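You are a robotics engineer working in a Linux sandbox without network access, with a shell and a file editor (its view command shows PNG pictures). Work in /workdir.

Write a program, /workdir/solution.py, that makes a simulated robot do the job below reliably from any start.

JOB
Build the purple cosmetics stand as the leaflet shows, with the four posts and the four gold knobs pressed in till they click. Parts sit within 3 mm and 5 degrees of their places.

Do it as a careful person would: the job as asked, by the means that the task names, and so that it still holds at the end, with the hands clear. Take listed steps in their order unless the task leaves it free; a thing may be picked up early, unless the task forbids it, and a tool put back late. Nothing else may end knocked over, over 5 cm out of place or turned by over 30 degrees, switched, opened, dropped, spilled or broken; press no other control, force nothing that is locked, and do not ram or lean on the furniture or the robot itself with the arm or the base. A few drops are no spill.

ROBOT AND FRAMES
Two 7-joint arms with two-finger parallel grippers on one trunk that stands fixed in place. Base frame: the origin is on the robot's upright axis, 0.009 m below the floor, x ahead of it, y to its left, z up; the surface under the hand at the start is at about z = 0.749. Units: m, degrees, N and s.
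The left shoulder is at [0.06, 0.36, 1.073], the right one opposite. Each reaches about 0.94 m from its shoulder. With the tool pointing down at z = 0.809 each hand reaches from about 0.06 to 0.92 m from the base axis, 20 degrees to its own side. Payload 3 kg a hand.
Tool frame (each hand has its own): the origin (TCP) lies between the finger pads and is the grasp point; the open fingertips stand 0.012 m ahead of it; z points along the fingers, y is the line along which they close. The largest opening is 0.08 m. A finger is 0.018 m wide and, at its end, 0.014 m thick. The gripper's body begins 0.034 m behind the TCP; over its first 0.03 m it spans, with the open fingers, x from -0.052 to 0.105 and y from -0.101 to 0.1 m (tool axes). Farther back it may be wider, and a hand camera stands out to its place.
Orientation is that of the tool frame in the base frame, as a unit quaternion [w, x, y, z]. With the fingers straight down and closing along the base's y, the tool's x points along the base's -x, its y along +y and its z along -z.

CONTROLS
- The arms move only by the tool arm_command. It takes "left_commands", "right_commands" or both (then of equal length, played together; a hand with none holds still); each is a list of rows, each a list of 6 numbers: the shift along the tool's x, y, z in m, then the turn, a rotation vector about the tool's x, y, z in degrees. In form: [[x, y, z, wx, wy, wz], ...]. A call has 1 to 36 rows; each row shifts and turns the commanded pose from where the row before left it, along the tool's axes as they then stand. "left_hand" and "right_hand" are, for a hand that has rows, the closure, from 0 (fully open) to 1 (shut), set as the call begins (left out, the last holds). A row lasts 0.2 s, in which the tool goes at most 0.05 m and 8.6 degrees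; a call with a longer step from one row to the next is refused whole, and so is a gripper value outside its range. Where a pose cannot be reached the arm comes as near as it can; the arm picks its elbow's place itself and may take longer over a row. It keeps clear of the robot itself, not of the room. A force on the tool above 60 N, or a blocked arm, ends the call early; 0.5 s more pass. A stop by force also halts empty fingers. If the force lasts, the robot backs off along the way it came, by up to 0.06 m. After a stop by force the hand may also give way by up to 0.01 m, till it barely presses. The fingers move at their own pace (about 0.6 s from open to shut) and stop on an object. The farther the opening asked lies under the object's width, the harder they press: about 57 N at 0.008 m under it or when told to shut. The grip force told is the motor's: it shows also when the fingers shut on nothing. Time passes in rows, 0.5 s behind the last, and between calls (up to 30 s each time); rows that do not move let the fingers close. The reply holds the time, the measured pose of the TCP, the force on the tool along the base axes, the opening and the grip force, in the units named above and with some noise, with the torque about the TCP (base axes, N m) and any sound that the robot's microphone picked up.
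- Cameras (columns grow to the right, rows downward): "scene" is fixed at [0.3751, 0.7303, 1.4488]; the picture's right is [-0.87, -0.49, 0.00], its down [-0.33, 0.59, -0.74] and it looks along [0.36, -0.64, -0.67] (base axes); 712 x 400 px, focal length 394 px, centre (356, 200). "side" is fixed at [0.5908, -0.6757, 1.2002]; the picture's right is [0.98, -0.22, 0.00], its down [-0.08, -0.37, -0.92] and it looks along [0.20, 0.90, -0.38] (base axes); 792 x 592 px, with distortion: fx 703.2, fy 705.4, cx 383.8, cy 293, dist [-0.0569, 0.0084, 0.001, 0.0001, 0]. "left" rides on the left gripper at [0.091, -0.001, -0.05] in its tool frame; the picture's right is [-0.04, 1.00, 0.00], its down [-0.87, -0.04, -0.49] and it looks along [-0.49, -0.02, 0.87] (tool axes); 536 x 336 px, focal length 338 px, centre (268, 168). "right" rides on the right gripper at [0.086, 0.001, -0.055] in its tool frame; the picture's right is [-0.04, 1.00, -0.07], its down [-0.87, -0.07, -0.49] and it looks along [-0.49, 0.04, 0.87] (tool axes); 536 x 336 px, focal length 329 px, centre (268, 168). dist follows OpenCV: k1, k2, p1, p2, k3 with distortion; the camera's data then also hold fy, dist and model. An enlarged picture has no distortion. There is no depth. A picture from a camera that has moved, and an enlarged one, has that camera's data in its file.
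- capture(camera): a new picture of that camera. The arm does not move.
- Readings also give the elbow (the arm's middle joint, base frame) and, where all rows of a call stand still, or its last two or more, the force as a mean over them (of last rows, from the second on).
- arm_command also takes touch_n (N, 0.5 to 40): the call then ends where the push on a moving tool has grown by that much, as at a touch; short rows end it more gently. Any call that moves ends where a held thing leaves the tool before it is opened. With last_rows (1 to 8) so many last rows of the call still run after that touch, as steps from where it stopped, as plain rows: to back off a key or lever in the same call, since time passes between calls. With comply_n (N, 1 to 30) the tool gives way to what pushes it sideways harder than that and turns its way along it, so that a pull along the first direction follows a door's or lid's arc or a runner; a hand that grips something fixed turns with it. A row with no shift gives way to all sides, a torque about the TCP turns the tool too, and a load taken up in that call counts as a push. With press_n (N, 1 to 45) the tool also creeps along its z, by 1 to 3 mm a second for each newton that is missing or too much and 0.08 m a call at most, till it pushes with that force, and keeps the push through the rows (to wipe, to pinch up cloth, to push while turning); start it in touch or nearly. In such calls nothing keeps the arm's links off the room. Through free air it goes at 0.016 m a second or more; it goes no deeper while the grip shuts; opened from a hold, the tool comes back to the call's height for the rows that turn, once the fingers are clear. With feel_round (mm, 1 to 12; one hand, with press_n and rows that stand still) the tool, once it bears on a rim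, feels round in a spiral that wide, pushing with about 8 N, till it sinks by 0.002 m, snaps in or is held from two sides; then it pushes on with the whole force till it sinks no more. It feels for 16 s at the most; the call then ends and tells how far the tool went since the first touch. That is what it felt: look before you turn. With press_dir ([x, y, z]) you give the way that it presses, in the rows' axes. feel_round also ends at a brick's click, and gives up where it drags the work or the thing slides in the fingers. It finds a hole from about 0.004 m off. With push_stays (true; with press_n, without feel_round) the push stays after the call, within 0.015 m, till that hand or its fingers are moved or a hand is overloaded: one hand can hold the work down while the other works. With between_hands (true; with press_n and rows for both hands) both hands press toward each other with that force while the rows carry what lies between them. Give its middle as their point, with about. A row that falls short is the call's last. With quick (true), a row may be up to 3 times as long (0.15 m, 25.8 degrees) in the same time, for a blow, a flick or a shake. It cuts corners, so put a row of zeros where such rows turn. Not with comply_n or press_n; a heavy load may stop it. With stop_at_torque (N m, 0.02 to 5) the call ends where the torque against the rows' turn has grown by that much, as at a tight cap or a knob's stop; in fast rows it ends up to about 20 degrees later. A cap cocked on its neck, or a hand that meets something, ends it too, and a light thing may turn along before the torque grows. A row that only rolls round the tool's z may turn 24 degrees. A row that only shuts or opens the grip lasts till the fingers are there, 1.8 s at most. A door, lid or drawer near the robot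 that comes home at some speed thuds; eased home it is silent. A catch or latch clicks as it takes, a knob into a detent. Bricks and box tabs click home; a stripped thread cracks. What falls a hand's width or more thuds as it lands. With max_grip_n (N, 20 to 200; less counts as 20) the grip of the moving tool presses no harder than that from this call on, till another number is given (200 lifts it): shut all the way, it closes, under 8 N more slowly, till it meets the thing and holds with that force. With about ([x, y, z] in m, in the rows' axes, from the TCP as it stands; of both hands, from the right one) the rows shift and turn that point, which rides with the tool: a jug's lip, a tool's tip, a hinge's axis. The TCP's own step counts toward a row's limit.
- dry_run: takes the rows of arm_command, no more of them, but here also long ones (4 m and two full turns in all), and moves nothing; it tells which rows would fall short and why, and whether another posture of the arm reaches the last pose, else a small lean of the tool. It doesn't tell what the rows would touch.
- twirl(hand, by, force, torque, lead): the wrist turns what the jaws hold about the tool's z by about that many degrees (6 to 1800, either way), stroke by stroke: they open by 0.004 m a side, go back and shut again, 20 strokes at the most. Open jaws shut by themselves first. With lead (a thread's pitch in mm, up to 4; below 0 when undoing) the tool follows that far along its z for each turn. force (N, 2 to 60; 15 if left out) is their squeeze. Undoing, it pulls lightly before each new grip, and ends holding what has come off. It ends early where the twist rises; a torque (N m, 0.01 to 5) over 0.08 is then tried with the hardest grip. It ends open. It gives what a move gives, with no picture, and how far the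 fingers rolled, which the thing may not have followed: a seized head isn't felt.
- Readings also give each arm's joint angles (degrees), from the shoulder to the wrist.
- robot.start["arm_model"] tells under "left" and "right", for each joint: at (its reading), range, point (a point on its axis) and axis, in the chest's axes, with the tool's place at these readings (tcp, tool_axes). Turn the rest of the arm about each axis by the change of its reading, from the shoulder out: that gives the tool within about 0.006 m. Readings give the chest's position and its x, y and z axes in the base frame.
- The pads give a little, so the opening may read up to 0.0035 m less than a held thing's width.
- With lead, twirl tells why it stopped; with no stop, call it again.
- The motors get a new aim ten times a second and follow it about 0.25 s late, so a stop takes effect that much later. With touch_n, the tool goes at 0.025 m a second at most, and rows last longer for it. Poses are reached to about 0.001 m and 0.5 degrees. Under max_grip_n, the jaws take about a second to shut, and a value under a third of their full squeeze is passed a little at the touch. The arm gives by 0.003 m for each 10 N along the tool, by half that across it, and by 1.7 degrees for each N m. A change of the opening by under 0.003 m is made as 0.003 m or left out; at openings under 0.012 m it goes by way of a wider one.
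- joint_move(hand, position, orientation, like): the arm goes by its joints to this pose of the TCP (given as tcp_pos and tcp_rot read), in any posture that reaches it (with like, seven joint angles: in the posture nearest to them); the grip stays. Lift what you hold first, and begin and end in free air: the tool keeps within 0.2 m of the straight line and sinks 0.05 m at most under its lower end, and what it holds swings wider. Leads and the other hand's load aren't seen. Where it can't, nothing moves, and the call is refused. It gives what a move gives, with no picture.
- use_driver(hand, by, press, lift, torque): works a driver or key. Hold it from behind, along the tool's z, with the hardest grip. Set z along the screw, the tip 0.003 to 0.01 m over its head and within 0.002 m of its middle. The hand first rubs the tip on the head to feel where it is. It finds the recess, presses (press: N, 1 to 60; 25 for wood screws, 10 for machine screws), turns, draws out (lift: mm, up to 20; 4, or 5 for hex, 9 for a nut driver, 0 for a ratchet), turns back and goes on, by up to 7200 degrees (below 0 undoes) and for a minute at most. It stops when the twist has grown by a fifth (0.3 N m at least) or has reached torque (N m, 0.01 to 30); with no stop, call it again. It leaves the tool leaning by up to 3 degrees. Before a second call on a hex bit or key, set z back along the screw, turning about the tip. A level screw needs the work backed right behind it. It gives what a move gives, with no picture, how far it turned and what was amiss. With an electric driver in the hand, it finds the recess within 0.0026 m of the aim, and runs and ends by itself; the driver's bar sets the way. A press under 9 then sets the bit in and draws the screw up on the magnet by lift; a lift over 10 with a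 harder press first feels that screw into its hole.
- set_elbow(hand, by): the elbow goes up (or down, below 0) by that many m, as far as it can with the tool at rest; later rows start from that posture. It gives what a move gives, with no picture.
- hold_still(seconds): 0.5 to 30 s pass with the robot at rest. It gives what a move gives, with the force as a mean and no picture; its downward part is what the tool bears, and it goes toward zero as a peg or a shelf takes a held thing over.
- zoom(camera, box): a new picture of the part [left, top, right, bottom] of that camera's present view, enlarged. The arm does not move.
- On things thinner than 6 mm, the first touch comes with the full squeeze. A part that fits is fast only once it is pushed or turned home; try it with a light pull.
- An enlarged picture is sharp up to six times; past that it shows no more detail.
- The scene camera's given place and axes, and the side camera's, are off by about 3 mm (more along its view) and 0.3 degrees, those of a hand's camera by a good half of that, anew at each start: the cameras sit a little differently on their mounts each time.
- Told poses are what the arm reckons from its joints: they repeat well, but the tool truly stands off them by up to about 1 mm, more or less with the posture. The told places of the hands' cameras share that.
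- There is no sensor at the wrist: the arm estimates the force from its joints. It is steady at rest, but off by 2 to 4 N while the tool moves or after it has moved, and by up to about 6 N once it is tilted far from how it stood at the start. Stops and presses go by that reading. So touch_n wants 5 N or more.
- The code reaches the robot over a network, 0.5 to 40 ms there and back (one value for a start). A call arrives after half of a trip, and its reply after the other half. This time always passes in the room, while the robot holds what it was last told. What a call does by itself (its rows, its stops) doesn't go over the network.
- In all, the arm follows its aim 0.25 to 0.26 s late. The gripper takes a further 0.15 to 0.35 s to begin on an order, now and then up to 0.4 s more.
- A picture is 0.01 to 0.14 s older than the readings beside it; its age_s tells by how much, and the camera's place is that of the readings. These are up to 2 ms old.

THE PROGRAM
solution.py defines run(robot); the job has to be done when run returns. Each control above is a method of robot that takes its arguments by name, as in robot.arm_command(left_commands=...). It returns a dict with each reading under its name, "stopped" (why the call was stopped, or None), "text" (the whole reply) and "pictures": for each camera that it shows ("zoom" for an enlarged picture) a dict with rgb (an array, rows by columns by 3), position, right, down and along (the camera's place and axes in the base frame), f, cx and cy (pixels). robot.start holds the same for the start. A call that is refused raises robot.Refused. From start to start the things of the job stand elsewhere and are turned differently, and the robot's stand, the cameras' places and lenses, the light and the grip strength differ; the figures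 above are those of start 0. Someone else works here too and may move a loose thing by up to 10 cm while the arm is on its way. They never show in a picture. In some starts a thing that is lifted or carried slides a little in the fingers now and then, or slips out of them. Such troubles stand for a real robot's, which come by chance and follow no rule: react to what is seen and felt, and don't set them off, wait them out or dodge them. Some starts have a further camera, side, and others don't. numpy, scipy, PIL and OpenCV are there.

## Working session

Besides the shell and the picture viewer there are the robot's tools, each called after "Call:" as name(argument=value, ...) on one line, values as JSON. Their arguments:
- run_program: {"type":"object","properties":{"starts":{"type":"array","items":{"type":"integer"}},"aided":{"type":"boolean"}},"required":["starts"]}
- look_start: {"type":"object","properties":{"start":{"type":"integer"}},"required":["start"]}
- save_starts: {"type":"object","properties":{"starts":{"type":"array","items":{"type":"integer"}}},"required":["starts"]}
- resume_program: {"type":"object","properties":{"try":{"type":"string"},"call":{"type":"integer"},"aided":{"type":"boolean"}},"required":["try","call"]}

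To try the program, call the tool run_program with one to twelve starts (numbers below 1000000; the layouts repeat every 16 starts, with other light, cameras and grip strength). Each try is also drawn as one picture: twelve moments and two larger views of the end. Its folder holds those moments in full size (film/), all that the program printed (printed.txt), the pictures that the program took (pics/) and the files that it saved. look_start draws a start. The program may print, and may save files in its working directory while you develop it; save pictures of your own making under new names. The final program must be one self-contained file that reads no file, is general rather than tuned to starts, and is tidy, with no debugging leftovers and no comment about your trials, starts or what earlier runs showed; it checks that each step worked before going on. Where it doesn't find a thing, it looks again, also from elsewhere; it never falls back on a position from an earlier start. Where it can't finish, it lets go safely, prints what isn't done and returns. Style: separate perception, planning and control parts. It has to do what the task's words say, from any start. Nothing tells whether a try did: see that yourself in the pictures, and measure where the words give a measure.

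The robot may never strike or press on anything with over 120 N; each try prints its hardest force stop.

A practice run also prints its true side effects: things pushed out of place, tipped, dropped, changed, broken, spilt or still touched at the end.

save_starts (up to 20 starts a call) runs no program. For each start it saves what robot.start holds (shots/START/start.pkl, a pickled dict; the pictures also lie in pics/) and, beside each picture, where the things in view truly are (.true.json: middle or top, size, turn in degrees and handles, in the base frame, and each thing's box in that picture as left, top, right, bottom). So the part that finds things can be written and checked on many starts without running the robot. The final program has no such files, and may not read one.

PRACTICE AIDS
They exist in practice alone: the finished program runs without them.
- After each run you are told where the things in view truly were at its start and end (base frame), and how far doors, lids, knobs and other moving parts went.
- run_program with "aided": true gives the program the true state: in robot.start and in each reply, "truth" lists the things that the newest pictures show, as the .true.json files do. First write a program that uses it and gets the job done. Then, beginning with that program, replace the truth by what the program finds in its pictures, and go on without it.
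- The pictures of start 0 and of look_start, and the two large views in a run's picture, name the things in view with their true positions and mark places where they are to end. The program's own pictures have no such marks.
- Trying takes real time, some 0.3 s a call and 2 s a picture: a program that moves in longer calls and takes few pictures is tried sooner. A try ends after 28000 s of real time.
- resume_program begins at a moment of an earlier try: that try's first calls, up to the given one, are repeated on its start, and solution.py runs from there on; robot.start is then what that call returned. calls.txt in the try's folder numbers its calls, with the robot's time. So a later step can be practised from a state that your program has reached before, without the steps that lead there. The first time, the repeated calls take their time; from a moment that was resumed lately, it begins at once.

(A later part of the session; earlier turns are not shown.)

```bash
cd /workdir; cat src/c_find.py src/d_motion.py
```

```text
# ======================================================================================================
# Perception: finding the things on the table
# ======================================================================================================

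PLAN_CELL = 4 * MM
PLAN = grid(np.arange(0.35, 1.15, PLAN_CELL), np.arange(-0.85, 0.85, PLAN_CELL), [0]).reshape(200, -1, 3)
TABLE_HEIGHTS = np.arange(0.68, 0.86, 0.01)


def votes(views, images, points):
    """The mean of the images at the points, over the views that show them; less where only one does."""
    total, count = 0, 0
    for view, image in zip(views, images):
        pixels = view.project(points)
        shown = view.frames(pixels) * sample(view.unscreened(), pixels)
        total, count = total + sample(image, pixels) * shown, count + shown
    return (total / np.maximum(count, 1.7)).astype(np.float32)


def spots(view, colour, width, near):
    """The likeness of a colour where it stands out in patches narrower than width, at about the distance of near."""
    pixels = int(width / view.pixel_size(near)) | 1
    image = view.likeness(colour)
    narrow = cv2.morphologyEx(image, cv2.MORPH_TOPHAT, np.ones((pixels, pixels), np.uint8))
    return np.clip(np.minimum(narrow, 1.5 * (image - cv2.GaussianBlur(image, (0, 0), pixels / 2))), 0, 1)


def peaks(score, count, apart, least):
    """The cells of the highest local maxima of a map over PLAN."""
    cells = np.argwhere((score == ndimage.maximum_filter(score, int(2 * apart / PLAN_CELL) | 1)) & (score > least))
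    return sorted(map(tuple, cells), key=lambda cell: -score[cell])[:count]


def rectangles(image, length, width, count):
    """(Score, pose at z = 0) where a rectangle of this size is brightest against its border in a map over PLAN."""
    steps = span(np.hypot(length, width) / 2 + 0.04, PLAN_CELL)
    yaws, scores = np.arange(0, 180, 3) * DEG, []
    for yaw in yaws:
        local = np.abs(apply(turn(Z, -yaw), grid(steps, steps, [0]))).reshape(len(steps), -1, 3)
        outside = np.maximum(local[..., 0] - length / 2, local[..., 1] - width / 2)
        inner, border = outside < 0, (outside >= 0) & (outside < 0.025)
        kernel = inner / inner.sum() - 0.6 * border / border.sum()
        scores.append(cv2.filter2D(image, -1, kernel.astype(np.float32), borderType=cv2.BORDER_CONSTANT))
    score, yaw = np.max(scores, 0), yaws[np.argmax(scores, 0)]
    return [(score[cell], shift(PLAN[cell]) @ turn(Z, yaw[cell])) for cell in peaks(score, count, 0.03, 0.15)]


def square(half, step):
    return grid(span(half, step), span(half, step), [0])


def cube(half, step):
    return grid(*[span(half, step)] * 3)


def best_match(guesses, views, offsets, step, others=(), count=1):
    """The few guesses that match best, each at its best offset."""
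    matches = sorted((search(guess, views, offsets, step, others) for guess in guesses), key=lambda m: -m[1])
    return [body for body, _ in matches[:count]]


def turned_about_centre(body, rotations):
    return [body.moved(about(body.centre, turn(rotation))) for rotation in rotations]


def distinct(fits, apart, least):
    """The good fits, best first, without those that repeat a better one."""
    kept = []
    for fit in sorted(fits, key=lambda f: -f.quality):
        if fit.quality > least and all(norm(fit.body.centre - k.body.centre) > apart for k in kept):
            kept.append(fit)
    return kept


def tones_at(views, points, others=()):
    """The median tones of the points in the views that show them."""
    seen = [sample(view.tones(), view.project(points[view.shows(points, others)])) for view in views]
    return np.median(np.concatenate(seen + [np.zeros((1, 3))]), 0)


def shelf_level(views):
    """The height of the shelves' feet: at about that height the views agree best on what is purple."""
    images = [view.likeness("purple") for view in views]
    return max(TABLE_HEIGHTS, key=lambda z: np.sum(votes(views, images, PLAN[::2, ::2] + z * Z) ** 3)) - 0.016


def find_shelves(views, levels, scale, count, others=()):
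    """Up to so many shelves, with their feet near these levels. Steep tilts are tried last."""
    images, guesses, fits = [view.likeness("purple") for view in views], [], []
    for level in levels:
        purple = votes(views, images, PLAN + (level + 0.016) * Z)
        guesses += [(score, Body(TOP, shift(level * Z) @ pose, scale))
                    for score, pose in rectangles(purple, 0.2 * scale, 0.125 * scale, 4)]
    guesses.sort(key=lambda guess: -guess[0])
    for tilt, (_, guess) in product((0, 21 * DEG), guesses[:5]):
        good = distinct(fits, 0.05, 0.5)
        if len(good) < count and all(norm(fit.body.centre - guess.centre) > 0.09 for fit in good):
            turns = grid(span(tilt, 7 * DEG), span(tilt, 7 * DEG), span(4 * DEG, 4 * DEG))
            body, = best_match(turned_about_centre(guess, turns), views, cube(0.018, 0.006), 0.006, others)
            fits.append(refine(body, views, freedom(scale=0.03), 0.009, others, mount_doubt=MOUNT_DOUBT))
    return [fit.body for fit in distinct(fits, 0.05, 0.4)[:count]]


def name_shelves(shelves, views):
    """Two shelves as (bottom, top): the darker is the bottom one."""
    floor = grid(span(0.07, 0.01), span(0.03, 0.01), [0.02])
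    dark, light = sorted(shelves, key=lambda shelf: tones_at(views, shelf.at(floor))[2])
    return replace(dark, shape=BOTTOM), replace(light, shape=TOP)


def colour_cast(views, points, others):
    """The hue that the camera of these views gives to the board, from points that mostly lie on it."""
    return tuple((views[0].cast + tones_at(views, points, others)[:2]).tolist())


def find_board(views, level, scale, others):
    """The board with its top near this level; its y axis points away from the robot."""
    wood = votes(views, [view.likeness("wood") + 0.5 * view.likeness("purple") for view in views], PLAN + level * Z)
    half_length, half_width, thickness = BOARD.boxes[0, :, 1] * scale
    fits = []
    for _, pose in rectangles(wood, 2 * half_length, 2 * half_width, 2):
        guess = Body(BOARD, shift((level - thickness) * Z) @ pose @ turn(Z, np.pi * (pose[0, 1] < 0)), scale)
        yaws = turned_about_centre(guess, span(3 * DEG, 1.5 * DEG)[:, None] * Z)
        body, = best_match(yaws, views, square(0.042, 0.006), 0.006, others)
        free = freedom(height=MM, tilt=1e-6, scale=0.005)
        fits.append(refine(body, views, free, 0.009, others, mount_doubt=MOUNT_DOUBT))
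    return next((fit.body for fit in distinct(fits, 1.0, 0.3)), None)


def inset(board, points):
    """How far inside the board's edges points lie."""
    return (BOARD.boxes[0, :2, 1] - np.abs(board.local(points)[..., :2])).min(-1) * board.scale


def top_of(board):
    return board.at(2 * BOARD.middle)[2]


def ground(board, points):
    """The height of the board or the table under the points."""
    return np.where(inset(board, points) > 0, top_of(board), origin(board.pose)[2])


def near_board(board, points):
    """Whether a part may be at these points: around the board, but not where the leaflet stands behind it."""
    along, across, _ = np.moveaxis(board.local(points), -1, 0)
    return (inset(board, points) > -0.25) & ((across < 0.2) | (np.abs(along) > 0.22))


def standing_posts(views, board, others):
    """The posts that stand upright on the board or the table, clearest first."""
    images = [spots(view, "white", 0.06, board.centre) for view in views]
    feet = PLAN + ground(board, PLAN)[..., None] * Z
    score = np.mean([votes(views, images, feet + z * Z) for z in np.arange(0.015, 0.14, 0.015)], 0)
    fits = []
    for cell in peaks(score * near_board(board, feet), 16, 0.012, 0.2):
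        post, _ = search(Body(POST, shift(feet[cell]), board.scale), views, square(0.009, 0.003), 0.003, others)
        fits.append(refine(post, views, freedom(height=0.5 * MM, tilt=0.5 * DEG), 0.003, others))
    return [squared(fit.body, board) for fit in distinct(apart_from(fits, others), 0.016, 0.43)]


def fallen_posts(views, board, others):
    """What may be posts that lie or lean, likeliest first: straight runs of white in the space over the table."""
    images = [spots(view, "white", 0.06, board.centre) for view in views]
    near = PLAN[near_board(board, PLAN)]
    space = (near[:, None] + np.arange(0.008, 0.08, 0.005)[:, None] * Z + origin(board.pose) * Z).reshape(-1, 3)
    score = votes(views, images, space)
    cloud = space[np.argsort(-score)[:min(4000, np.sum(score > 0.4))]]
    for body in others:
        cloud = cloud[body.distance(cloud) > (0.006 if body.shape is POST else 0)]
    length, fits, random = 2 * POST.middle[2] * board.scale, [], np.random.default_rng(0)
    while len(cloud) > 10 and len(fits) < 10:
        a, b = random.choice(cloud, (2, 20000))
        apt = (norm(b - a) > 0.04) & (norm(b - a) < length)
        if not apt.any():
            break
        axes = unit(b - a)[apt]
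        centres = (a + b)[apt] / 2 + axes * random.uniform(-0.02, 0.02, (apt.sum(), 1))
        runs = centres[:, None] + axes[:, None] * np.linspace(-length / 2, length / 2, 15)[:, None]
        rests = np.abs(runs[..., 2].min(1) - top_of(board) - 0.003) < 0.016
        best = np.argmax(votes(views, images, runs).mean(1) + 0.1 * rests)
        for axis in (axes[best], -axes[best]):
            guess = Body(POST, shift(centres[best] - axis * length / 2) @ turn(swing(Z, axis)), board.scale)
            offsets = grid(span(0.004, 0.004), span(0.004, 0.004), span(0.036, 0.003)) @ guess.pose[:3, :3].T
            fits.append(refine(search(guess, views, offsets, 0.004, others)[0], views, freedom(), 0.006, others))
        cloud = cloud[segment_distance(runs[best, :1], runs[best, -1:], cloud)[0] > 0.018]
    fits = [fit for fit in apart_from(fits, others) if has_colour(fit.body, views, others)]
    return [squared(fit.body, board) for fit in distinct(fits, 0.016, 0.38)]


def likely_knobs(views, board, others):
    """What may be loose knobs, on the table or in a shelf, likeliest first. How they lie is only a guess from afar."""
    images, fits = [spots(view, "gold", 0.04, board.centre) for view in views], []
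    raised = [body for body in others if body.shape is TOP and body.centre[2] > top_of(board) + 0.05]
    floors = [(top_of(board), near_board(board, PLAN)),
              *[(origin(shelf.pose)[2] + 0.008, norm((PLAN - shelf.centre)[..., :2]) < 0.1) for shelf in raised]]
    for level, area in floors:
        points = PLAN + (level + 0.007) * Z
        score = cv2.GaussianBlur(votes(views, images, points), (0, 0), 1.2) * area
        for cell in peaks(score, 16, 0.012, 0.15):
            guess = Body(KNOB, shift(points[cell] - KNOB.middle), board.scale)
            body, _ = search(guess, views, cube(0.012, 0.003), 0.003, others)
            fits.append(refine(body, views, freedom(tilt=0.5 * DEG), 0.003, others))
    return [squared(fit.body, board) for fit in distinct(apart_from(fits, others), 0.016, 0.25)]


def apart_from(fits, others):
    return [fit for fit in fits if all(body.distance(fit.body.centre) > 0.002 for body in others)]


def same_part(guess, known):
    """The one of the known parts that is at the place of the guess, or None."""
    return next((part for part in known if part.shape is guess.shape and norm(part.centre - guess.centre) < 0.008), None)


def squared(part, board):
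    """A round part with its y axis level; if it nearly stands on the board or the table, then exactly so."""
    foot = origin(part.pose)
    floor = ground(board, foot + square(0.005, 0.005))
    gap = min(foot[2] - floor, key=abs)
    if part.tilt < (8 if part.shape is KNOB else 2) * DEG and abs(gap) < 0.0025:
        return replace(part, pose=shift(foot - gap * Z))
    return replace(part, pose=shift(foot) @ turn(Z, bearing(part.axis)) @ turn(Y, part.tilt))


def rests(part, board, others):
    """Whether a part bears on something, and neither floats nor sinks in."""
    points = part.at(part.shape.surface(2.5 * MM))
    gap = min(np.min(points[:, 2] - ground(board, points)), *[body.distance(points).min() for body in others])
    return abs(gap) < 0.003


def track(body, views, others, free, reach=0.012):
    """Fits a body again that may have been pushed a little along the table."""
    body, _ = search(body, views, square(reach, 0.002), 0.002, others)
    return refine(body, views, free, 0.003, others)


def fit_in_hand(part, tool, views, others):
    """Fits a held part, which may have slid or turned between the pads, in views whose cameras are set right."""
    slides = grid(span(0.014, 0.002), [0], span(0.026 if part.shape is POST else 0.014, 0.002)) @ tool[:3, :3].T
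    if part.shape is POST:
        slides = apply(turn(swing(-tool[:3, 2], part.axis)), slides) - 0.012 * part.axis
    free = freedom(tilt=(1.5 if part.shape is KNOB else 5) * DEG)

    def best_fit(guesses):
        fits = [refine(body, views, free, 0.003, others, doubt=POSTURE_DOUBT / 4) for body in guesses]
        return max(fits, key=lambda fit: fit.quality)

    sunk = [part.moved(shift(-depth * Z)) for depth in np.arange(0, 0.013, 0.003)]
    slid = best_fit([*sunk, search(part, views, slides, 0.002, others)[0]])
    if slid.quality > 0.6:
        return slid
    turns = span(36 * DEG, (6 if part.shape is KNOB else 2) * DEG)
    guesses = [part.moved(about(origin(tool), turn(tool[:3, 1], angle))) for angle in turns]
    turned = best_fit(best_match(guesses, views, slides, 0.002, others, count=3))
    return turned if turned.quality > slid.quality + 0.05 else slid


def fit_closely(part, views, board, others):
    """Fits a loose post or knob in close views, whichever way round it lies."""
    if part.shape is KNOB:
        images = [cv2.GaussianBlur(spots(view, "gold", 0.04, part.centre), (0, 0), 0.006 / view.pixel_size(part.centre))
                  for view in views]
        places = part.centre + cube(0.02, 0.002)
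        centres = places[votes(views, images, places).argmax()], search(part, views, cube(0.009, 0.003), 0.003)[0].centre
        attitudes = [(0, 0), (180, 0), *product((50, 90, 116, 151), range(0, 360, 24))]
        guesses = [replace(part, pose=shift(centre) @ turn(Z, yaw * DEG) @ turn(Y, tilt * DEG) @ shift(-KNOB.middle))
                   for tilt, yaw in attitudes for centre in centres]
        matches = [match for group, count in ((guesses[:2], 1), (guesses[2:4], 1), (guesses[4:], 8))
                   for match in best_match(group, views, cube(0.006, 0.002), 0.002, others, count)]
    else:
        part, _ = search(part, views, cube(0.009, 0.003), 0.003, others)
        matches = [search(body, views, span(0.02, 0.002)[:, None] * part.axis, 0.002, others)[0]
                   for body in turned_about_centre(part, np.outer([0, np.pi], part.pose[:3, 1]))]
    return max((refine(body, views, freedom(), 0.003, others) for body in matches),
               key=lambda fit: fit.quality + 0.15 * rests(fit.body, board, others))


def seen_in_depth(points, views, others):
    """Whether two of the views show a good share of the points from well apart."""
    rays = [unit(view.eye - points.mean(0)) for view in views if view.shows(points, others).mean() > 0.25]
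    return any(norm(a - b) > 0.45 for a, b in product(rays, rays))


def has_colour(body, views, others):
    inner = body.centre + 0.6 * (body.skin - body.centre)
    values = [sample(view.likeness(body.shape.colour), view.project(inner[view.shows(inner, others)])) for view in views]
    return np.median(np.concatenate(values + [[0]])) > 0.3


def levelled(shelf, board):
    """A shelf that nearly lies flat on the board, exactly so."""
    if shelf.tilt > 1.5 * DEG or abs(origin(shelf.pose)[2] - top_of(board)) > 0.004:
        return shelf
    return replace(shelf, pose=shift([*origin(shelf.pose)[:2], top_of(board)]) @ turn(Z, bearing(shelf.pose[:3, 0])))


def find_stand(views, last, held):
    """The scene with only the shelves and what sits on its seats; None without the bottom shelf.

    Of the last scene it keeps the board and which parts are home. held: the shapes in the hands.
    """
    board, level = last.board, top_of(last.board)
    storey = SEATS[TOP_SEAT][1] * board.scale
    wanted = [shape for shape in (BOTTOM, TOP) if shape not in held]
    shelves = find_shelves(views, [level + storey[2]], board.scale, 1) if len(last.home) >= TOP_SEAT else []
    if shelves and TOP in wanted and shelves[0].tilt < 8 * DEG:
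        under = levelled(replace(shelves[0], pose=shift([*shelves[0].centre[:2], level])
                                 @ turn(Z, bearing(shelves[0].pose[:3, 0]))), board)
        named = {BOTTOM: under, TOP: shelves[0]}
    else:
        shelves += find_shelves(views, [level], board.scale, len(wanted) - len(shelves))
        named = dict(zip(wanted, name_shelves(shelves, views) if len(shelves) == 2 else shelves))
    if BOTTOM in wanted and BOTTOM not in named:
        return None
    for shape, shelf in named.items():
        others = [other for other in named.values() if other is not shelf]
        named[shape] = levelled(refine(Body(shape, shelf.pose, board.scale), views, freedom(), 0.005, others).body, board)
    scene = Scene(board, named.get(BOTTOM), [named[TOP]] if TOP in named else [], set(last.home), set(last.home))
    if scene.bottom and last.bottom and scene.bottom.pose[:3, 0] @ last.bottom.pose[:3, 0] < 0:
        scene.bottom = replace(scene.bottom, pose=scene.bottom.pose @ turn(Z, np.pi))
    for seat in scene.due() if scene.bottom else ():
        if is_taken(scene, seat, views):
            scene.seated.add(seat)
    if TOP_SEAT in scene.seated:
        scene.loose = []
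    return scene


def is_taken(scene, seat, views):
    """Whether a part sits on the seat, pressed in or not."""
    if seat == TOP_SEAT:
        return any(norm(shelf.centre - scene.seat(seat).centre) < 0.003 for shelf in scene.loose)
    others = scene.bodies()
    part, _ = search(scene.seat(seat), views, np.arange(0, 0.014, 0.002)[:, None] * Z, 0.002, others)
    fit = refine(part, views, freedom(level=MM, tilt=2 * DEG), 0.003, others)
    return fit.quality > 0.4 and has_colour(fit.body, views, others)


# ======================================================================================================
# Planning: reach, clearance and paths
# ======================================================================================================

DOWN = np.diag([-1.0, 1, -1, 1])        # fingers straight down, closing along y
AT_TOOL = np.eye(4)                     # the tool's pose in its own frame
ELBOW_UP = np.array([0, 20, 0, 100, 0, 60, 0]) * DEG
# Joint angles within which the arm is neither stretched out nor near a singular posture.
EASY_RANGE = np.array([(-90, 90), (-60, 90), (-90, 90), (42, 160), (-110, 110), (14, 160), (-360, 360)]) * DEG
TRAVEL_MARGIN = 0.024       # beside and under a travelling hand
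SLIDE_MARGIN = {POST: 0.032, KNOB: 0.008, BOTTOM: 0.02, TOP: 0.02}      # more under a load, which may slide down
ARM_MARGIN = 0.02           # between the two arms
LIMB_RADIUS = 0.06          # of the balls that stand for the forearm


def tool_pose(way):
    """The pose for way = (x, y, z, lean as a rotation vector, yaw)."""
    return shift(way[..., :3]) @ turn(way[..., 3:6]) @ turn(Z, way[..., 6]) @ DOWN


def lean_of(pose):
    return np.arccos(np.clip(-pose[..., 2, 2], -1, 1))


class Kinematics:
    """One arm, with its elbow up."""

    def __init__(self, model, chest, tool):
        self.points = apply(chest, model["point"])
        self.axes = unit(np.array(model["axis"]) @ chest[:3, :3].T)
        self.readings, self.limits, self.tool = np.radians(model["at"]), np.radians(model["range"]), tool
        self.wrist_sense = -np.sign(self.axes[6] @ tool[:3, 2])
        self.shoulder = self.points[0]
        self.parking = shift(self.shoulder + (0.42, 0.2 * np.sign(self.shoulder[1]), 0.05)) @ DOWN
        self.shunned = []       # tool poses with which a step has failed

    def easy_yaw(self, position):
        """The yaw at which the last joint is in the middle of its range."""
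        return bearing(position - self.shoulder) + self.wrist_sense * self.limits[6].mean()

    def way(self, pose):
        """The inverse of tool_pose, with the yaw that the wrist can take."""
        lean = swing(-Z, pose[..., :3, 2])
        easy = self.easy_yaw(origin(pose))
        yaw = easy + wrap(bearing(-(turn(-lean) @ pose)[..., :3, 0]) - easy)
        return np.concatenate([origin(pose), lean, yaw[..., None]], -1)

    def forward(self, joints):
        """For rows of joint angles: the tool's poses, and the joints' points and axes."""
        motion, points, axes = np.tile(np.eye(4), (len(joints), 1, 1)), [], []
        for point, axis, angle in zip(self.points, self.axes, (joints - self.readings).T):
            points.append(motion[:, :3, :3] @ point + origin(motion))
            axes.append(motion[:, :3, :3] @ axis)
            motion = motion @ about(point, turn(axis, angle))
        return motion @ self.tool, np.stack(points, 1), np.stack(axes, 1)

    def solve(self, poses):
        """Joint angles for the poses, and whether the poses are met."""
        azimuth = bearing(origin(poses) - self.shoulder)
        joints = np.tile(ELBOW_UP, (len(poses), 1))
        joints[:, 0] = azimuth * np.sign(self.axes[0, 2])
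        joints[:, 6] = (self.way(poses)[:, 6] - azimuth) * self.wrist_sense
        for _ in range(12):
            tool, points, axes = self.forward(joints)
            error = np.hstack([origin(poses) - origin(tool), 0.3 * rotvec(poses @ inverse(tool))])
            if norm(error).max() < 0.2 * MM:
                break
            rates = np.concatenate([np.cross(axes, origin(tool)[:, None] - points), 0.3 * axes], -1)
            rates[:, 2] = 0
            step = rates @ np.linalg.solve(np.swapaxes(rates, 1, 2) @ rates + 1e-4 * np.eye(6), error[..., None])
            joints += step[..., 0] / np.maximum(1, np.abs(step).max(1) / 0.5)
        return joints, norm(error) < MM

    def strain(self, poses, spare=0.0):
        """How awkward each pose is: 0 where it is easy, inf where no joint angle would be left to spare."""
        joints, met = self.solve(poses)
        low, high = np.clip(EASY_RANGE, self.limits[:, :1] + 12 * DEG, self.limits[:, 1:] - 12 * DEG).T
        room = np.minimum(joints - low, high - joints).min(1)
        return np.where(met & (room > spare), ramp(room, 30 * DEG, 0) ** 2, np.inf)

    def limb(self, poses):
        """Per pose, the centres of balls that cover the forearm from the elbow on; it widens toward the wrist."""
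        _, points, axes = self.forward(self.solve(poses)[0])
        elbow, wrist, across = points[:, None, 3], points[:, None, 4], axes[:, None, 5]
        along, aside = grid(np.linspace(0, 1, 7), [-0.07, 0, 0.07]).T[..., None]
        return elbow + along * (wrist - elbow) + aside * along ** 2 * across

    def envelope(self, poses):
        """Per pose, the space of the forearm and the hand, and that which they need to rise to parking height.

        It is given as upright capsules: (x, y, z) of the lower end, radius, length.
        """
        limb = self.limb(poses)
        on_hand = np.array([(0, 0, -260, 60), (0, 0, -205, 70), (0, 0, -140, 60), (0, 70, -80, 62), (0, -70, -80, 62),
                            (0, 0, -80, 62), (0, 0, -20, 50), (95, 0, -62, 40)]) * MM
        radii = np.concatenate([np.full(limb.shape[1], LIMB_RADIUS), on_hand[:, 3]])
        lengths = np.maximum(0, origin(self.parking - poses)[:, 2:])
        return np.dstack([np.hstack([limb, apply(poses, on_hand[:, :3])]), *np.broadcast_arrays(radii, lengths)])


def gap_between(envelopes, other):
    """For each envelope, its least distance from the other one."""
    apart = envelopes[..., None, :3] - other[:, :3]
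    apart[..., 2] -= np.clip(apart[..., 2], -envelopes[..., None, 4], other[:, 4])
    return (norm(apart) - envelopes[..., None, 3] - other[:, 3]).min((-1, -2))


class Terrain:
    """The height of all that is on the table, as a map. What is clear of it can also rise straight up."""
    CELL, CORNER, CELLS = 2 * MM, np.array([0.1, -1.0]), (600, 1000)

    def __init__(self, height):
        self.height = np.broadcast_to(height, self.CELLS).astype(np.float32)
        self.widened = {}

    @classmethod
    def places(cls):
        return (grid(*map(range, cls.CELLS), [0]) * cls.CELL + (*cls.CORNER, 0)).reshape(*cls.CELLS, 3)

    def cells(self, points):
        return tuple(np.clip(np.rint((points[..., k] - self.CORNER[k]) / self.CELL).astype(int), 0, self.CELLS[k] - 1)
                     for k in (0, 1))

    def with_bodies(self, bodies):
        terrain = Terrain(self.height)
        for body in bodies:
            points = body.at(body.shape.surface(1.3 * MM))
            np.maximum.at(terrain.height, self.cells(points), points[:, 2].astype(np.float32))
        return terrain

    def headroom(self, points, margin):
        """How high each set of points is over the highest thing within a margin around it."""
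        if margin not in self.widened:
            steps = span(margin + self.CELL / 2, self.CELL)
            disc = np.hypot(*np.meshgrid(steps, steps)) <= margin + self.CELL / 2
            self.widened[margin] = cv2.dilate(self.height, disc.astype(np.uint8))
        return (points[..., 2] - self.widened[margin][self.cells(points)]).min(-1)


def terrain_of(scene, *without):
    """The scene as a terrain. The leaflet's place behind the board, and the next table, are kept free."""
    places = Terrain.places()
    along, across, _ = np.moveaxis(scene.board.local(places) * scene.board.scale, -1, 0)
    behind = across - BOARD.boxes[0, 1, 1] * scene.board.scale
    leaflet = np.clip(2 * behind, 0, 0.275) * (np.abs(along) < 0.28)
    height = ground(scene.board, places) + np.maximum(leaflet, 0.275 * (np.abs(along) > 0.54))
    return Terrain(height).with_bodies(scene.bodies(*without))


def limb_room(kinematics, poses, terrain):
    """How high the forearm is over the terrain for each pose."""
    around, down = grid(range(0, 360, 30), [0, 30, 55, 80]).T * DEG
    underside = LIMB_RADIUS * (heading(around) * np.cos(down)[:, None] - np.sin(down)[:, None] * Z)
    return terrain.headroom(kinematics.limb(poses)[:, :, None] + underside, 14 * MM).min(-1)


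def lift_needed(kinematics, poses, opening, load, terrain, margin=TRAVEL_MARGIN):
    """How far over each pose the tool has to be to travel, with this margin to the sides."""
    rooms = [limb_room(kinematics, poses, terrain), terrain.headroom(apply(poses, hand(AT_TOOL, opening).skin), margin)]
    if load:
        rooms.append(terrain.headroom(apply(poses, load.skin), margin) - SLIDE_MARGIN[load.shape])
    return np.maximum(0, TRAVEL_MARGIN - np.min(rooms, 0))


def route(arm, goal, terrain, other_arm):
    """Ways (see tool_pose) from straight over the tool to straight over the goal, or None if there are none."""
    kinematics, start = arm.kinematics, arm.pose
    first, last = kinematics.way(start), kinematics.way(goal)
    length = norm((last - first)[:3]) + 0.13 * norm((last - first)[3:])
    share = np.linspace(0, 1, 4 + int(length / 0.01))[:, None]
    if gap_between(kinematics.envelope(goal[None]), other_arm)[0] < ARM_MARGIN:
        return None
    for margin in (TRAVEL_MARGIN, 0.008):
        options = []
        for bend in square(0.14, 0.07) * min(1, length / 0.3):
            ways = first + share * (last - first)
            ways[:, :3] += 4 * share * (1 - share) * bend
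            needed = ways[:, 2] + lift_needed(kinematics, tool_pose(ways), arm.opening, arm.load, terrain, margin)
            hill = np.minimum(np.maximum.accumulate(needed), np.maximum.accumulate(needed[::-1])[::-1])
            ways[:, 2] = ndimage.uniform_filter1d(ndimage.maximum_filter1d(hill, 5), 5, mode="nearest")
            options.append((ways[:, 2].max() + 0.4 * norm(bend), ways))
        for _, ways in sorted(options, key=lambda option: option[0]):
            poses = tool_pose(ways)
            if np.isfinite(kinematics.strain(poses, spare=-9 * DEG)).all():
                gaps = gap_between(kinematics.envelope(np.concatenate([[start], poses])), other_arm)
                if np.all(gaps > np.minimum(np.maximum.accumulate(gaps), ARM_MARGIN) - 0.005):
                    return ways
    return None
```

```bash
cd /workdir; cat src/e_plan.py src/f_control.py
```

```text
# ======================================================================================================
# Planning: viewpoints, grasps and places
# ======================================================================================================

def thinned(points, count):
    return points[np.random.default_rng(0).permutation(len(points))[:count]]


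def widened(points):
    return (thinned(points, 300)[:, None] + grid(*[[-0.014, 0.014]] * 3)).reshape(-1, 3)


def viewpoints(arm, aims, distances, subjects, earlier, terrain, other_arm):
    """Tool poses, best first, from which the camera sees most of the subjects, and not as the earlier views did.

    subjects: pairs of points and of the bodies that may hide them.
    """
    poses = [arm.pose]
    for azimuth, slope in product(np.arange(0, 360, 20) * DEG, np.array([34, 48, 62]) * DEG):
        camera = turn(Z, azimuth) @ turn(Y, slope - np.pi / 2) @ DOWN @ turn(Z, np.pi / 2)
        past_fingers = turn(X, -7 * DEG) @ inverse(arm.mount)
        poses += [shift(aim) @ camera @ shift(-distance * Z) @ past_fingers for aim in aims for distance in distances]
    poses = np.array(poses)
    travel = np.abs(arm.kinematics.way(poses) - arm.kinematics.way(arm.pose)) @ np.repeat([0.15, 0.02], [3, 4])
    cost = 0.2 * arm.kinematics.strain(poses) + travel + 0.05
    cost[gap_between(arm.kinematics.envelope(poses), other_arm) < 2 * ARM_MARGIN] = np.inf
    cost[lift_needed(arm.kinematics, shift(-0.01 * Z) @ poses, arm.opening, arm.load, terrain) > 0] = np.inf
    cost[0], options = 0, []
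    seen_before = [[(unit(view.eye - points), view.shows(points, hiding)) for view in earlier]
                   for points, hiding in subjects]
    for k in np.flatnonzero(np.isfinite(cost)):
        sight, gains = arm.sight(poses[k]), []
        for (points, hiding), before in zip(subjects, seen_before):
            worth = sight.shows(points, hiding) * ramp(norm(points - sight.eye), 2.2 * max(distances), min(distances))
            for ray, shown in before:
                worth = worth * np.where(shown, 0.1 + 0.7 * ramp(norm(unit(sight.eye - points) - ray), 0, 0.9), 1)
            gains.append(worth.mean())
        options.append((cost[k] - np.mean(np.log(np.add(gains, 0.005))), k))
    return [poses[k] for _, k in sorted(options)]


@dataclass
class Hold:
    """A way to hold a part: the tool's pose in the part's frame, up to a turn about the part's axis."""
    pose: np.ndarray
    width: float
    opening: float
    cost: float


def side_holds(scale, width, first, last, heights, cost):
    """(Pose, width, cost) of the grips on a round stretch of a part, given in mm, that have enough of it in the pads."""
    axis = np.arange(first + 0.25, last, 0.5)[:, None] * Z * MM * scale
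    half_width, _, _, back, tip = np.array(FINGER[0]) * MM
    for height, pitch, off in product(heights, range(-165, 181, 15), (0, 3, 6, 8.5)):
        pose = shift(np.array([off * np.sign(pitch), 0, height]) * MM) @ turn(Y, pitch * DEG) @ DOWN
        x, _, z = apply(inverse(pose), axis).T
        length = 0.5 * np.sum((np.abs(x) < half_width) & (z > back) & (z < tip))
        if length > 6 and (pitch or not off):
            slant = 0.3 * min(abs(pitch) / 45, 1.2) ** 2
            yield pose, width * MM * scale, cost + slant + 0.06 * off + 0.1 * max(0, 11 - length)


def end_holds(scale):
    """(Pose, width, cost) of the grips on the two ends of a knob."""
    for side, (x, z) in product((1, -1), [(0, 4), (3, 6), (-3, 6), (6, 9), (-6, 9)]):
        pose = shift(KNOB.middle * scale) @ turn(X, side * np.pi / 2) @ shift(np.array([x, 0, -z]) * MM)
        yield pose, 2 * KNOB.middle[2] * scale, 1.1 + (x / 8) ** 2


def wall_holds(scale):
    """(Pose, width, cost) of the grips on a shelf's divider and its walls; the nearer its middle, the better."""
    places = [(0, 0, 90), (0, 28, 90), (0, -28, 90), *product((24, -24), (56, -56), [0]), (94, 0, 90), (-94, 0, 90)]
    for (x, y, yaw), pitch in product(places, span(45, 7.5)):
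        place = np.array([x * scale, y * scale, 23]) * MM
        pose = shift(place) @ turn(Z, yaw * DEG) @ turn(Y, pitch * DEG) @ DOWN
        yield pose, 0.004 * scale, abs(pitch) / 200 + np.hypot(x, y) / 50


@lru_cache(maxsize=None)
def holds(shape, scale):
    """All holds, plainest first."""
    if shape is POST:
        grips = [*side_holds(scale, 11, 106, 146, [106 * scale + 18.5, 106 * scale + 21], 0),
                 *side_holds(scale, 18, 16, 106, [66 * scale], 0.6)]
    elif shape is KNOB:
        grips = [*side_holds(scale, 22, 0, 16, [16, 18, 13, 10, 7, 3], 0), *end_holds(scale)]
    else:
        grips = wall_holds(scale)
    result = [Hold(pose, width, width + 2 * gap * MM, cost + 0.1 * (8 - gap))
              for (pose, width, cost), gap in product(grips, (8, 3.5))]
    return sorted((hold for hold in result if hand(hold.pose, hold.opening).distance(shape.skin * scale).min() > MM),
                  key=lambda hold: hold.cost)


def same_poses(shape, poses):
    """The poses with all the turns about the shape's axis that leave it alike."""
    turns = turn(Z, np.arange(0, 360, 7.5 if shape.round else 180) * DEG)
    return (np.reshape(poses, (-1, 1, 4, 4)) @ turns).reshape(-1, 4, 4)


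def pose_costs(kinematics, poses, opening, terrain, load=None):
    """For each tool pose, how steep, cramped and far it is; inf where the arm can't be there and rise from there."""
    def cramped(body, margin, penalty):
        return lambda some: np.where(terrain.headroom(apply(some, body.skin), margin * MM) < 1.5 * MM, penalty, 0)

    def awkward(some):
        twist = kinematics.way(some)[:, 6] - kinematics.easy_yaw(origin(some))
        failures = sum(ramp(pose_gap(some, pose), 0.07, 0.02) for pose in kinematics.shunned)
        return kinematics.strain(some) + 0.04 * twist ** 2 + np.interp(failures, [0, 1, 2.2], [0, 0.5, 3], right=np.inf)

    def hemmed_in(some):
        risen = shift((lift_needed(kinematics, some, opening, load, terrain)[:, None] + 0.01) * Z) @ some
        low = np.interp(limb_room(kinematics, some, terrain), [0, 0.03], [1, 0], left=np.inf)
        return low + 0.2 * kinematics.strain(risen, spare=-7 * DEG)

    tips, whole = fingers(AT_TOOL, opening), hand(AT_TOOL, opening)
    cost = np.where(lean_of(poses) < 63 * DEG, 0.3 * (lean_of(poses) / (45 * DEG)) ** 2, np.inf)
    for judge in (cramped(tips, 2, np.inf), cramped(whole, 2, np.inf), awkward, hemmed_in,
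                  cramped(whole, 4, 1.0), cramped(whole, 8, 0.4), cramped(whole, 14, 0.15)):
        able = np.isfinite(cost)
        if able.any():
            cost[able] += judge(poses[able])
    return cost


def as_held(part, hold):
    return replace(part, pose=inverse(hold.pose))


def placings(arm, load, opening, goals, terrain):
    """For each goal, the least cost of having the load (a body in the tool frame) there, and the tool's pose then."""
    poses = same_poses(load.shape, [goal.pose for goal in goals]) @ inverse(load.pose)
    costs = pose_costs(arm.kinematics, poses, opening, terrain, load).reshape(len(goals), -1)
    best = poses.reshape(len(goals), -1, 4, 4)[range(len(goals)), costs.argmin(1)]
    return costs.min(1) + [goal.cost for goal in goals], best


def best_placing(arm, load, opening, goals, terrain):
    """(Cost, tool pose, goal) for the best of the goals."""
    costs, poses = placings(arm, load, opening, goals, terrain)
    return costs.min(), poses[costs.argmin()], goals[costs.argmin()]


@dataclass
class Goal:
    """A pose for a part: on a seat of the stand, or else set down."""
    pose: np.ndarray
    cost: float = 0.0
    seat: int = None


@dataclass
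class Transfer:
    """How a part is to be taken so that it can get to its goal."""
    cost: float
    arm: object
    part: Body
    hold: Hold
    grasp: np.ndarray
    goal: Goal


def plan_transfer(arms, scene, part, goals, limit=np.inf):
    """The best transfer of the part to one of the goals that costs less than the limit, or None."""
    terrain, best = terrain_of(scene, part), None
    for hold, arm in product(holds(part.shape, part.scale) if goals else (), arms):
        if hold.cost < limit and norm(part.centre - arm.kinematics.shoulder) < 1.02:
            cost, grasp, _ = best_placing(arm, as_held(part, hold), hold.opening, [Goal(part.pose)], terrain)
            if hold.cost + cost < limit:
                more, _, goal = best_placing(arm, as_held(part, hold), hold.opening, goals, terrain)
                if hold.cost + cost + more < limit:
                    best = Transfer(hold.cost + cost + more, arm, part, hold, grasp, goal)
                    limit = best.cost - 0.1
    return best


def seat_goals(scene):
    return [Goal(scene.seat(n).pose, seat=n) for n in scene.due() if n not in scene.seated]


def free_places(arms, scene, part, terrain):
    """A few roomy places on the board for the part, as near to it and to the arms as may be."""
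    level, places = top_of(scene.board), Terrain.places()
    low, tall = [ndimage.distance_transform_edt(free) * Terrain.CELL
                 for free in (np.abs(terrain.height - level) < 2 * MM, terrain.height < level + 0.05)]
    radius = norm(part.shape.skin[:, :2]).max() * part.scale
    reach = np.max([norm((places - arm.kinematics.shoulder)[..., :2]) for arm in arms], 0)
    cost = ramp(low - radius, 0.05, 0) + 2 * ramp(tall - radius, 0.12, 0) + 6 * np.maximum(reach - 0.72, 0)
    cost += 2.5 * norm((places - part.centre)[..., :2])
    cost[low < 0.6 * radius + 0.01] = np.inf
    chosen = []
    while len(chosen) < 9 and np.isfinite(cost.min()):
        cell = np.unravel_index(cost.argmin(), cost.shape)
        chosen.append((cost[cell], places[cell] + level * Z))
        cost[norm(places - places[cell]) < 0.06] = np.inf
    return chosen


RESTING_TILTS = {POST: (0, 90), KNOB: (0, 90), BOTTOM: (0,), TOP: (0,)}


def resting_goals(arms, scene, part, keep_free=()):
    """Free poses for the part to rest in: best upright, else lying."""
    terrain, goals = terrain_of(scene, part).with_bodies(keep_free), []
    for (cost, place), tilt in product(free_places(arms, scene, part, terrain), RESTING_TILTS[part.shape]):
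        for yaw in [0] if part.shape.round and not tilt else range(0, 360, 30):
            lying = replace(part, pose=turn(Z, yaw * DEG) @ turn(Y, tilt * DEG))
            lowest = lying.at(part.shape.surface(1.3 * MM))[:, 2].min()
            lying = lying.moved(shift(place - lying.centre * (1, 1, 0) - lowest * Z))
            if terrain.headroom(lying.skin, 0.008) > -MM:
                goals.append(Goal(lying.pose, cost + tilt / 90))
    return goals


def plan_relay(arms, scene, part, goals):
    """A transfer that sets the part down where it can go on to the goals from, or at least lies more upright."""
    terrain, stops = terrain_of(scene, part), resting_goals(arms, scene, part)
    onward = [8 if replace(part, pose=stop.pose).tilt < part.tilt - 15 * DEG else np.inf for stop in stops]
    for hold, arm in product(holds(part.shape, part.scale) if stops else (), arms):
        load = as_held(part, hold)
        cost = hold.cost + best_placing(arm, load, hold.opening, goals, terrain)[0]
        if cost < 3:
            onward = np.minimum(onward, cost + placings(arm, load, hold.opening, stops, terrain)[0])
    stops = [Goal(stop.pose, stop.cost + more) for stop, more in zip(stops, onward) if np.isfinite(more)]
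    return plan_transfer(arms, scene, part, stops)


FORK = 0.012        # the opening with which the fingers push a part along


def plan_nudge(arm, scene, part):
    """The tool's first and last pose in a push with the fingertips that brings a part nearer or into the open."""
    terrain, top = terrain_of(scene, part), part.skin[:, 2].max()

    def hardship(move):
        crowding = sum(terrain.headroom(part.skin + move, margin * MM) < -0.003 for margin in (4, 8, 14, 24))
        return 0.3 * crowding + 12 * max(0, norm((part.centre + move - arm.kinematics.shoulder)[:2]) - 0.76)

    strokes, costs, shares = [], [], np.linspace(0, 1, 13)[:, None, None]
    for angle, length in product(np.arange(0, 360, 15) * DEG, (0.03, 0.06)):
        way = heading(angle)
        gain = hardship(0 * way) - hardship(length * way) - 2 * length
        if gain <= 0 or np.abs(terrain.headroom(part.skin + shares[2:] * length * way, 0)).max() > 0.003:
            continue
        for yaw, pitch in product(np.arange(0, 360, 90) * DEG, span(45 * DEG, 7.5 * DEG)):
            pose = turn(Z, angle + yaw) @ turn(Y, pitch) @ DOWN
            tips = fingers(pose, FORK).skin
            ends = tips[tips[:, 2] < tips[:, 2].min() + 0.015]
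            place = part.centre - ends.mean(0)
            place += way * (np.min(part.skin @ way) - np.max((ends + place) @ way) - 0.003)
            place += Z * (0.0025 - terrain.headroom(tips + place + shares * length * way, 2 * MM).min())
            overlap = top - np.min(tips[:, 2] + place[2])
            if overlap > 0.003:
                strokes.append(shift([place, place + (length + 0.003) * way]) @ pose)
                costs.append(ramp(overlap, 0.012, 0) - 3 * gain)
    for poses in zip(*strokes):
        costs = costs + pose_costs(arm.kinematics, np.array(poses), FORK, terrain)
    return strokes[np.argmin(costs)] if np.isfinite(costs).any() else None


def building_sites(arms, scene):
    """Poses for the bottom shelf, best first: wholly on the board, clear of the loose parts, in reach, and near."""
    bottom, board = scene.bottom, scene.board
    moves = grid(span(0.2, 0.01), span(0.2, 0.01), span(np.pi / 2, 10 * DEG))
    feet = (origin(bottom.pose) + moves) * (1, 1, 0) + top_of(board) * Z
    poses = shift(feet) @ turn(Z, bearing(bottom.pose[:3, 0]) + moves[:, 2])
    sockets = apply(poses, np.column_stack([CORNERS, np.zeros(4)]) * MM * bottom.scale)
    stays = ~moves.any(1) & (bottom.tilt < 1.5 * DEG)
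    fits = inset(board, sockets).min(1) > np.where(stays, 0.01, 0.018)
    moves, poses, sockets, stays = moves[fits], poses[fits], sockets[fits], stays[fits]
    cost = np.where(stays, 0, 1.5 + 2 * norm(moves[:, :2]) + 0.15 * np.abs(moves[:, 2]))
    cost += ramp(board.local(sockets)[..., 1].max(1), 0.11, 0.15)
    for body in scene.bodies(bottom):
        outside = np.abs(apply(inverse(poses), thinned(body.skin, 300))[..., :2]) - BOTTOM.skin.max(0)[:2] * bottom.scale
        gap = norm(np.maximum(outside, 0)).min(1)
        if body.shape is KNOB:
            cost += 0.5 * ramp(gap, 0.06, 0.035)
        else:
            cost[~stays & (gap < (0.025 if body.shape is POST else 0.01))] = np.inf
            cost += 0.2 * ramp(gap, 0.05, 0.01)
        if body.shape is not RINGS:
            ends = origin(poses)[:, None] if body.shape is TOP else sockets
            far = [[ramp(norm((points - arm.kinematics.shoulder)[..., :2]), 0.74, 1.0) ** 2
                    for points in (ends, body.centre)] for arm in arms]
            cost += 3 * np.min([there.mean(1) + here for there, here in far], 0)
    return [Goal(poses[k], cost[k]) for k in np.argsort(cost)[:400] if np.isfinite(cost[k])]


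def plan_clearing(arms, scene, site):
    """A transfer that takes away a knob which lies on the site or would be hard to take beside the stand, or None."""
    knobs = [body for body in scene.loose if body.shape is KNOB]
    built = replace(scene, bottom=replace(scene.bottom, pose=site), seated=set(range(TOP_SEAT + 1)), loose=knobs)
    seats = [Goal(built.seat(n).pose) for n in range(TOP_SEAT + 1, len(SEATS))]
    for knob in knobs:
        gap = built.bottom.distance(knob.centre)
        if gap < 0.02 or (gap < 0.06 and not plan_transfer(arms, built, knob, seats, limit=3)):
            goals = [goal for goal in resting_goals(arms, scene, knob, built.bodies(*knobs))
                     if built.bottom.distance(replace(knob, pose=goal.pose).centre) > 0.07]
            transfer = plan_transfer(arms, scene, knob, goals)
            if transfer:
                return transfer
    return None


def fingertip_pose(arms, scene, seat):
    """(Arm, tool pose) with the shut fingers' tip on top of the seat's part, or None."""
    top = scene.seat(seat).at(2 * SEATS[seat][0].middle)
    half_width, tip = FINGER[0][0] * MM, FINGER[0][4] * MM
    poses = np.array([shift(top) @ turn(Z, yaw * DEG) @ turn(Y, pitch * DEG) @ DOWN
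                      @ shift([half_width * np.sign(pitch), 0, -tip])
                      for yaw in range(0, 360, 15) for pitch in (0, -15, 15, -30, 30)])
    costs = np.array([pose_costs(arm.kinematics, poses, 0, terrain_of(scene, seat)) + lean_of(poses) for arm in arms])
    which, k = np.unravel_index(costs.argmin(), costs.shape)
    return (arms[which], poses[k]) if np.isfinite(costs.min()) else None


# ======================================================================================================
# Control
# ======================================================================================================

FULL_OPENING = 0.08
STILL = [0.0] * 6
TOUCH_N = 9


class Setback(Exception):
    """A step did not go as planned."""


class Link:
    """Calls the robot, and keeps its newest readings and the count of the clicks heard."""

    def __init__(self, robot):
        self.robot, self.readings, self.clicks = robot, dict(robot.start), 0

    def call(self, name, **arguments):
        try:
            reply = getattr(self.robot, name)(**arguments)
        except self.robot.Refused as refusal:
            raise Setback(f"{name} was refused: {refusal}") from None
        self.readings.update(reply)
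        self.clicks += any(word in str(reply.get("heard")) for word in ("snap", "click"))
        return reply


def camera_pose(picture):
    pose = shift(picture["position"])
    pose[:3, :3] = Rotation.from_matrix(np.transpose([picture[k] for k in ("right", "down", "along")])).as_matrix()
    return pose


class Arm:
    """One arm with its gripper and its camera."""

    def __init__(self, link, side):
        self.link, self.side = link, side
        chest = shift(link.readings["chest position"])
        chest[:3, :3] = np.transpose(link.readings["chest axes"])
        self.kinematics = Kinematics(link.readings["arm_model"][side], chest, self.pose)
        self.mount_error, self.cast = np.eye(4), View.cast
        self.lens = self.view_from(link.call("capture", camera=side)["pictures"][side])
        self.told_mount = inverse(self.pose) @ self.lens.pose
        self.load = None        # the body held, in the tool frame

    def reading(self, name):
        return np.array(self.link.readings[f"{self.side}_{name}"])

    @property
    def pose(self):
        pose = shift(self.reading("tcp_pos"))
        pose[:3, :3] = Rotation.from_quat(np.roll(self.reading("tcp_rot"), -1)).as_matrix()
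        return pose

    @property
    def opening(self):
        return float(self.reading("gripper_width"))

    @property
    def mount(self):
        return self.told_mount @ self.mount_error

    @property
    def envelope(self):
        return self.kinematics.envelope(self.pose[None])[0]

    # -- pictures

    def view_from(self, picture):
        return View(self.side, picture["rgb"], camera_pose(picture) @ self.mount_error, picture["f"],
                    np.array([picture["cx"], picture["cy"]]) - 0.5, cast=self.cast)

    def sight(self, pose):
        """What the camera would cover with the tool at this pose."""
        return replace(self.lens, pose=pose @ self.mount, screens=[fingers(pose, self.opening)])

    def picture(self, focus=None):
        """A new view: all that the camera covers, or enlarged to the focus points."""
        sight = self.sight(self.pose)
        if focus is None:
            picture = self.link.call("capture", camera=self.side)["pictures"][self.side]
        else:
            size = np.array(sight.rgb.shape[1::-1])
            pixels = np.clip(sight.project(focus), 0, size)
            half = size / 2 * np.clip(np.max(np.ptp(pixels, axis=0) / size), 1 / 6, 1)
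            middle = np.clip((pixels.min(0) + pixels.max(0)) / 2, half, size - half)
            box = np.rint([middle - half, middle + half]).astype(int).ravel().tolist()
            picture = self.link.call("zoom", camera=self.side, box=box)["pictures"]["zoom"]
        return replace(self.view_from(picture), screens=sight.screens)

    # -- moves

    def command(self, rows, **options):
        """Plays rows. Returns why they were stopped, or None."""
        rows = np.asarray(rows, float).tolist()
        stopped = self.link.call("arm_command", **{f"{self.side}_commands": rows}, **options)["stopped"]
        self.check_load(stopped)
        return stopped

    def check_load(self, stopped):
        if self.load and (f"({self.side} hand): the held thing left" in str(stopped) or self.opening < 1.5 * MM):
            name, self.load = self.load.shape.name, None
            raise Setback(f"the {name} slipped out of the {self.side} hand")

    def play(self, poses, still=0, **options):
        """Goes through the poses, one to a row. Returns why it stopped short, or None."""
        steps = inverse(np.concatenate([[self.pose], poses[:-1]])) @ poses
        rows = np.hstack([origin(steps), np.degrees(rotvec(steps))]).tolist() + [STILL] * still
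        for first in range(0, len(rows), 36):
            stopped = self.command(rows[first:first + 36], **options)
            if stopped:
                return stopped
        return None

    def follow(self, *legs, pace=0.03, **options):
        """Goes along legs of ways (see tool_pose), easing into and out of each. pace: metres to a row."""
        ways = []
        for leg in map(np.array, legs):
            steps = np.diff(leg, axis=0)
            rows = np.cumsum([0, *np.maximum(norm(steps[:, :3]) / pace,
                                             (norm(steps[:, 3:6]) + np.abs(steps[:, 6])) / (5.5 * DEG))])
            share = np.linspace(0, 1, int(rows[-1]) + 3)[1:]
            done = rows[-1] * share ** 2 * (3 - 2 * share)
            ways.append(np.column_stack([np.interp(done, rows, column) for column in leg.T]))
        return self.play(tool_pose(np.concatenate(ways)), **options)

    def glide(self, goal, **options):
        return self.follow(self.kinematics.way(np.array([self.pose, goal])), **options)

    def off(self, goal):
        return pose_gap(self.pose, goal)

    def settle(self, goal, within=0.7 * MM):
        for _ in range(3):
            if within < self.off(goal) < 0.012:
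                self.play(goal[None], still=1)
        if self.off(goal) > max(4 * MM, within):
            raise Setback(f"the {self.side} hand did not get where it was sent")

    def take_posture(self, joints):
        self.link.call("joint_move", hand=self.side, position=self.reading("tcp_pos").tolist(),
                       orientation=self.reading("tcp_rot").tolist(), like=np.degrees(joints).tolist())

    def open_to(self, opening):
        self.load = None
        for _ in range(3):
            self.command([STILL], **{f"{self.side}_hand": float(np.clip(1 - opening / FULL_OPENING, 0, 1))})
            if abs(self.opening - opening) < 0.0035:
                return
        raise Setback(f"the {self.side} hand's fingers do not go where they are sent")

    def grip(self):
        """Shuts gently, then firmly."""
        for force, rows in ((20, 1), (200, 3)):
            self.command([STILL] * rows, max_grip_n=force, **{f"{self.side}_hand": 1.0})

    def force(self):
        """The mean force on the tool at rest."""
        self.command([STILL] * 2)
        return self.reading("mean force")

    # -- moves into touch

    def height_over(self, pose):
        return origin(self.pose)[2] - origin(pose)[2]

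    def lower(self, goal):
        """Goes straight down to the goal, or till something is touched. Returns the height that is left."""
        self.settle(shift(self.height_over(goal) * Z) @ goal)
        if self.height_over(goal) > 0.07 and not self.glide(shift(0.045 * Z) @ goal, pace=0.01, touch_n=TOUCH_N):
            self.settle(shift(0.045 * Z) @ goal)
        self.glide(goal, pace=0.003, touch_n=TOUCH_N)
        return self.height_over(goal)

    def feel_for_hole(self):
        down = (self.pose[:3, :3].T @ -Z).tolist()
        self.command([STILL] * 3, press_n=10, press_dir=down, feel_round=5)

    def press(self, unloaded, limit, floor):
        """Pushes straight down, ever harder, till a click, the force limit or the floor height; then lets up.

        The arm gives under the load, so each step also takes back how far the tool has strayed.
        """
        start, clicks = self.pose, self.link.clicks
        commanded, push = start, 0
        for _ in range(30):
            if self.link.clicks > clicks or push > limit or origin(self.pose)[2] < floor:
                break
            aim = shift((self.height_over(start) - (0.003 if push < limit - 8 else 0.002)) * Z) @ start
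            commanded = commanded @ inverse(self.pose) @ aim
            if self.play(aim[None], still=2):
                commanded = self.pose
                break
            push = (self.reading("mean force") - unloaded)[2]
        self.glide(self.pose @ inverse(commanded) @ self.pose, pace=0.01)
        return self.link.clicks > clicks
```

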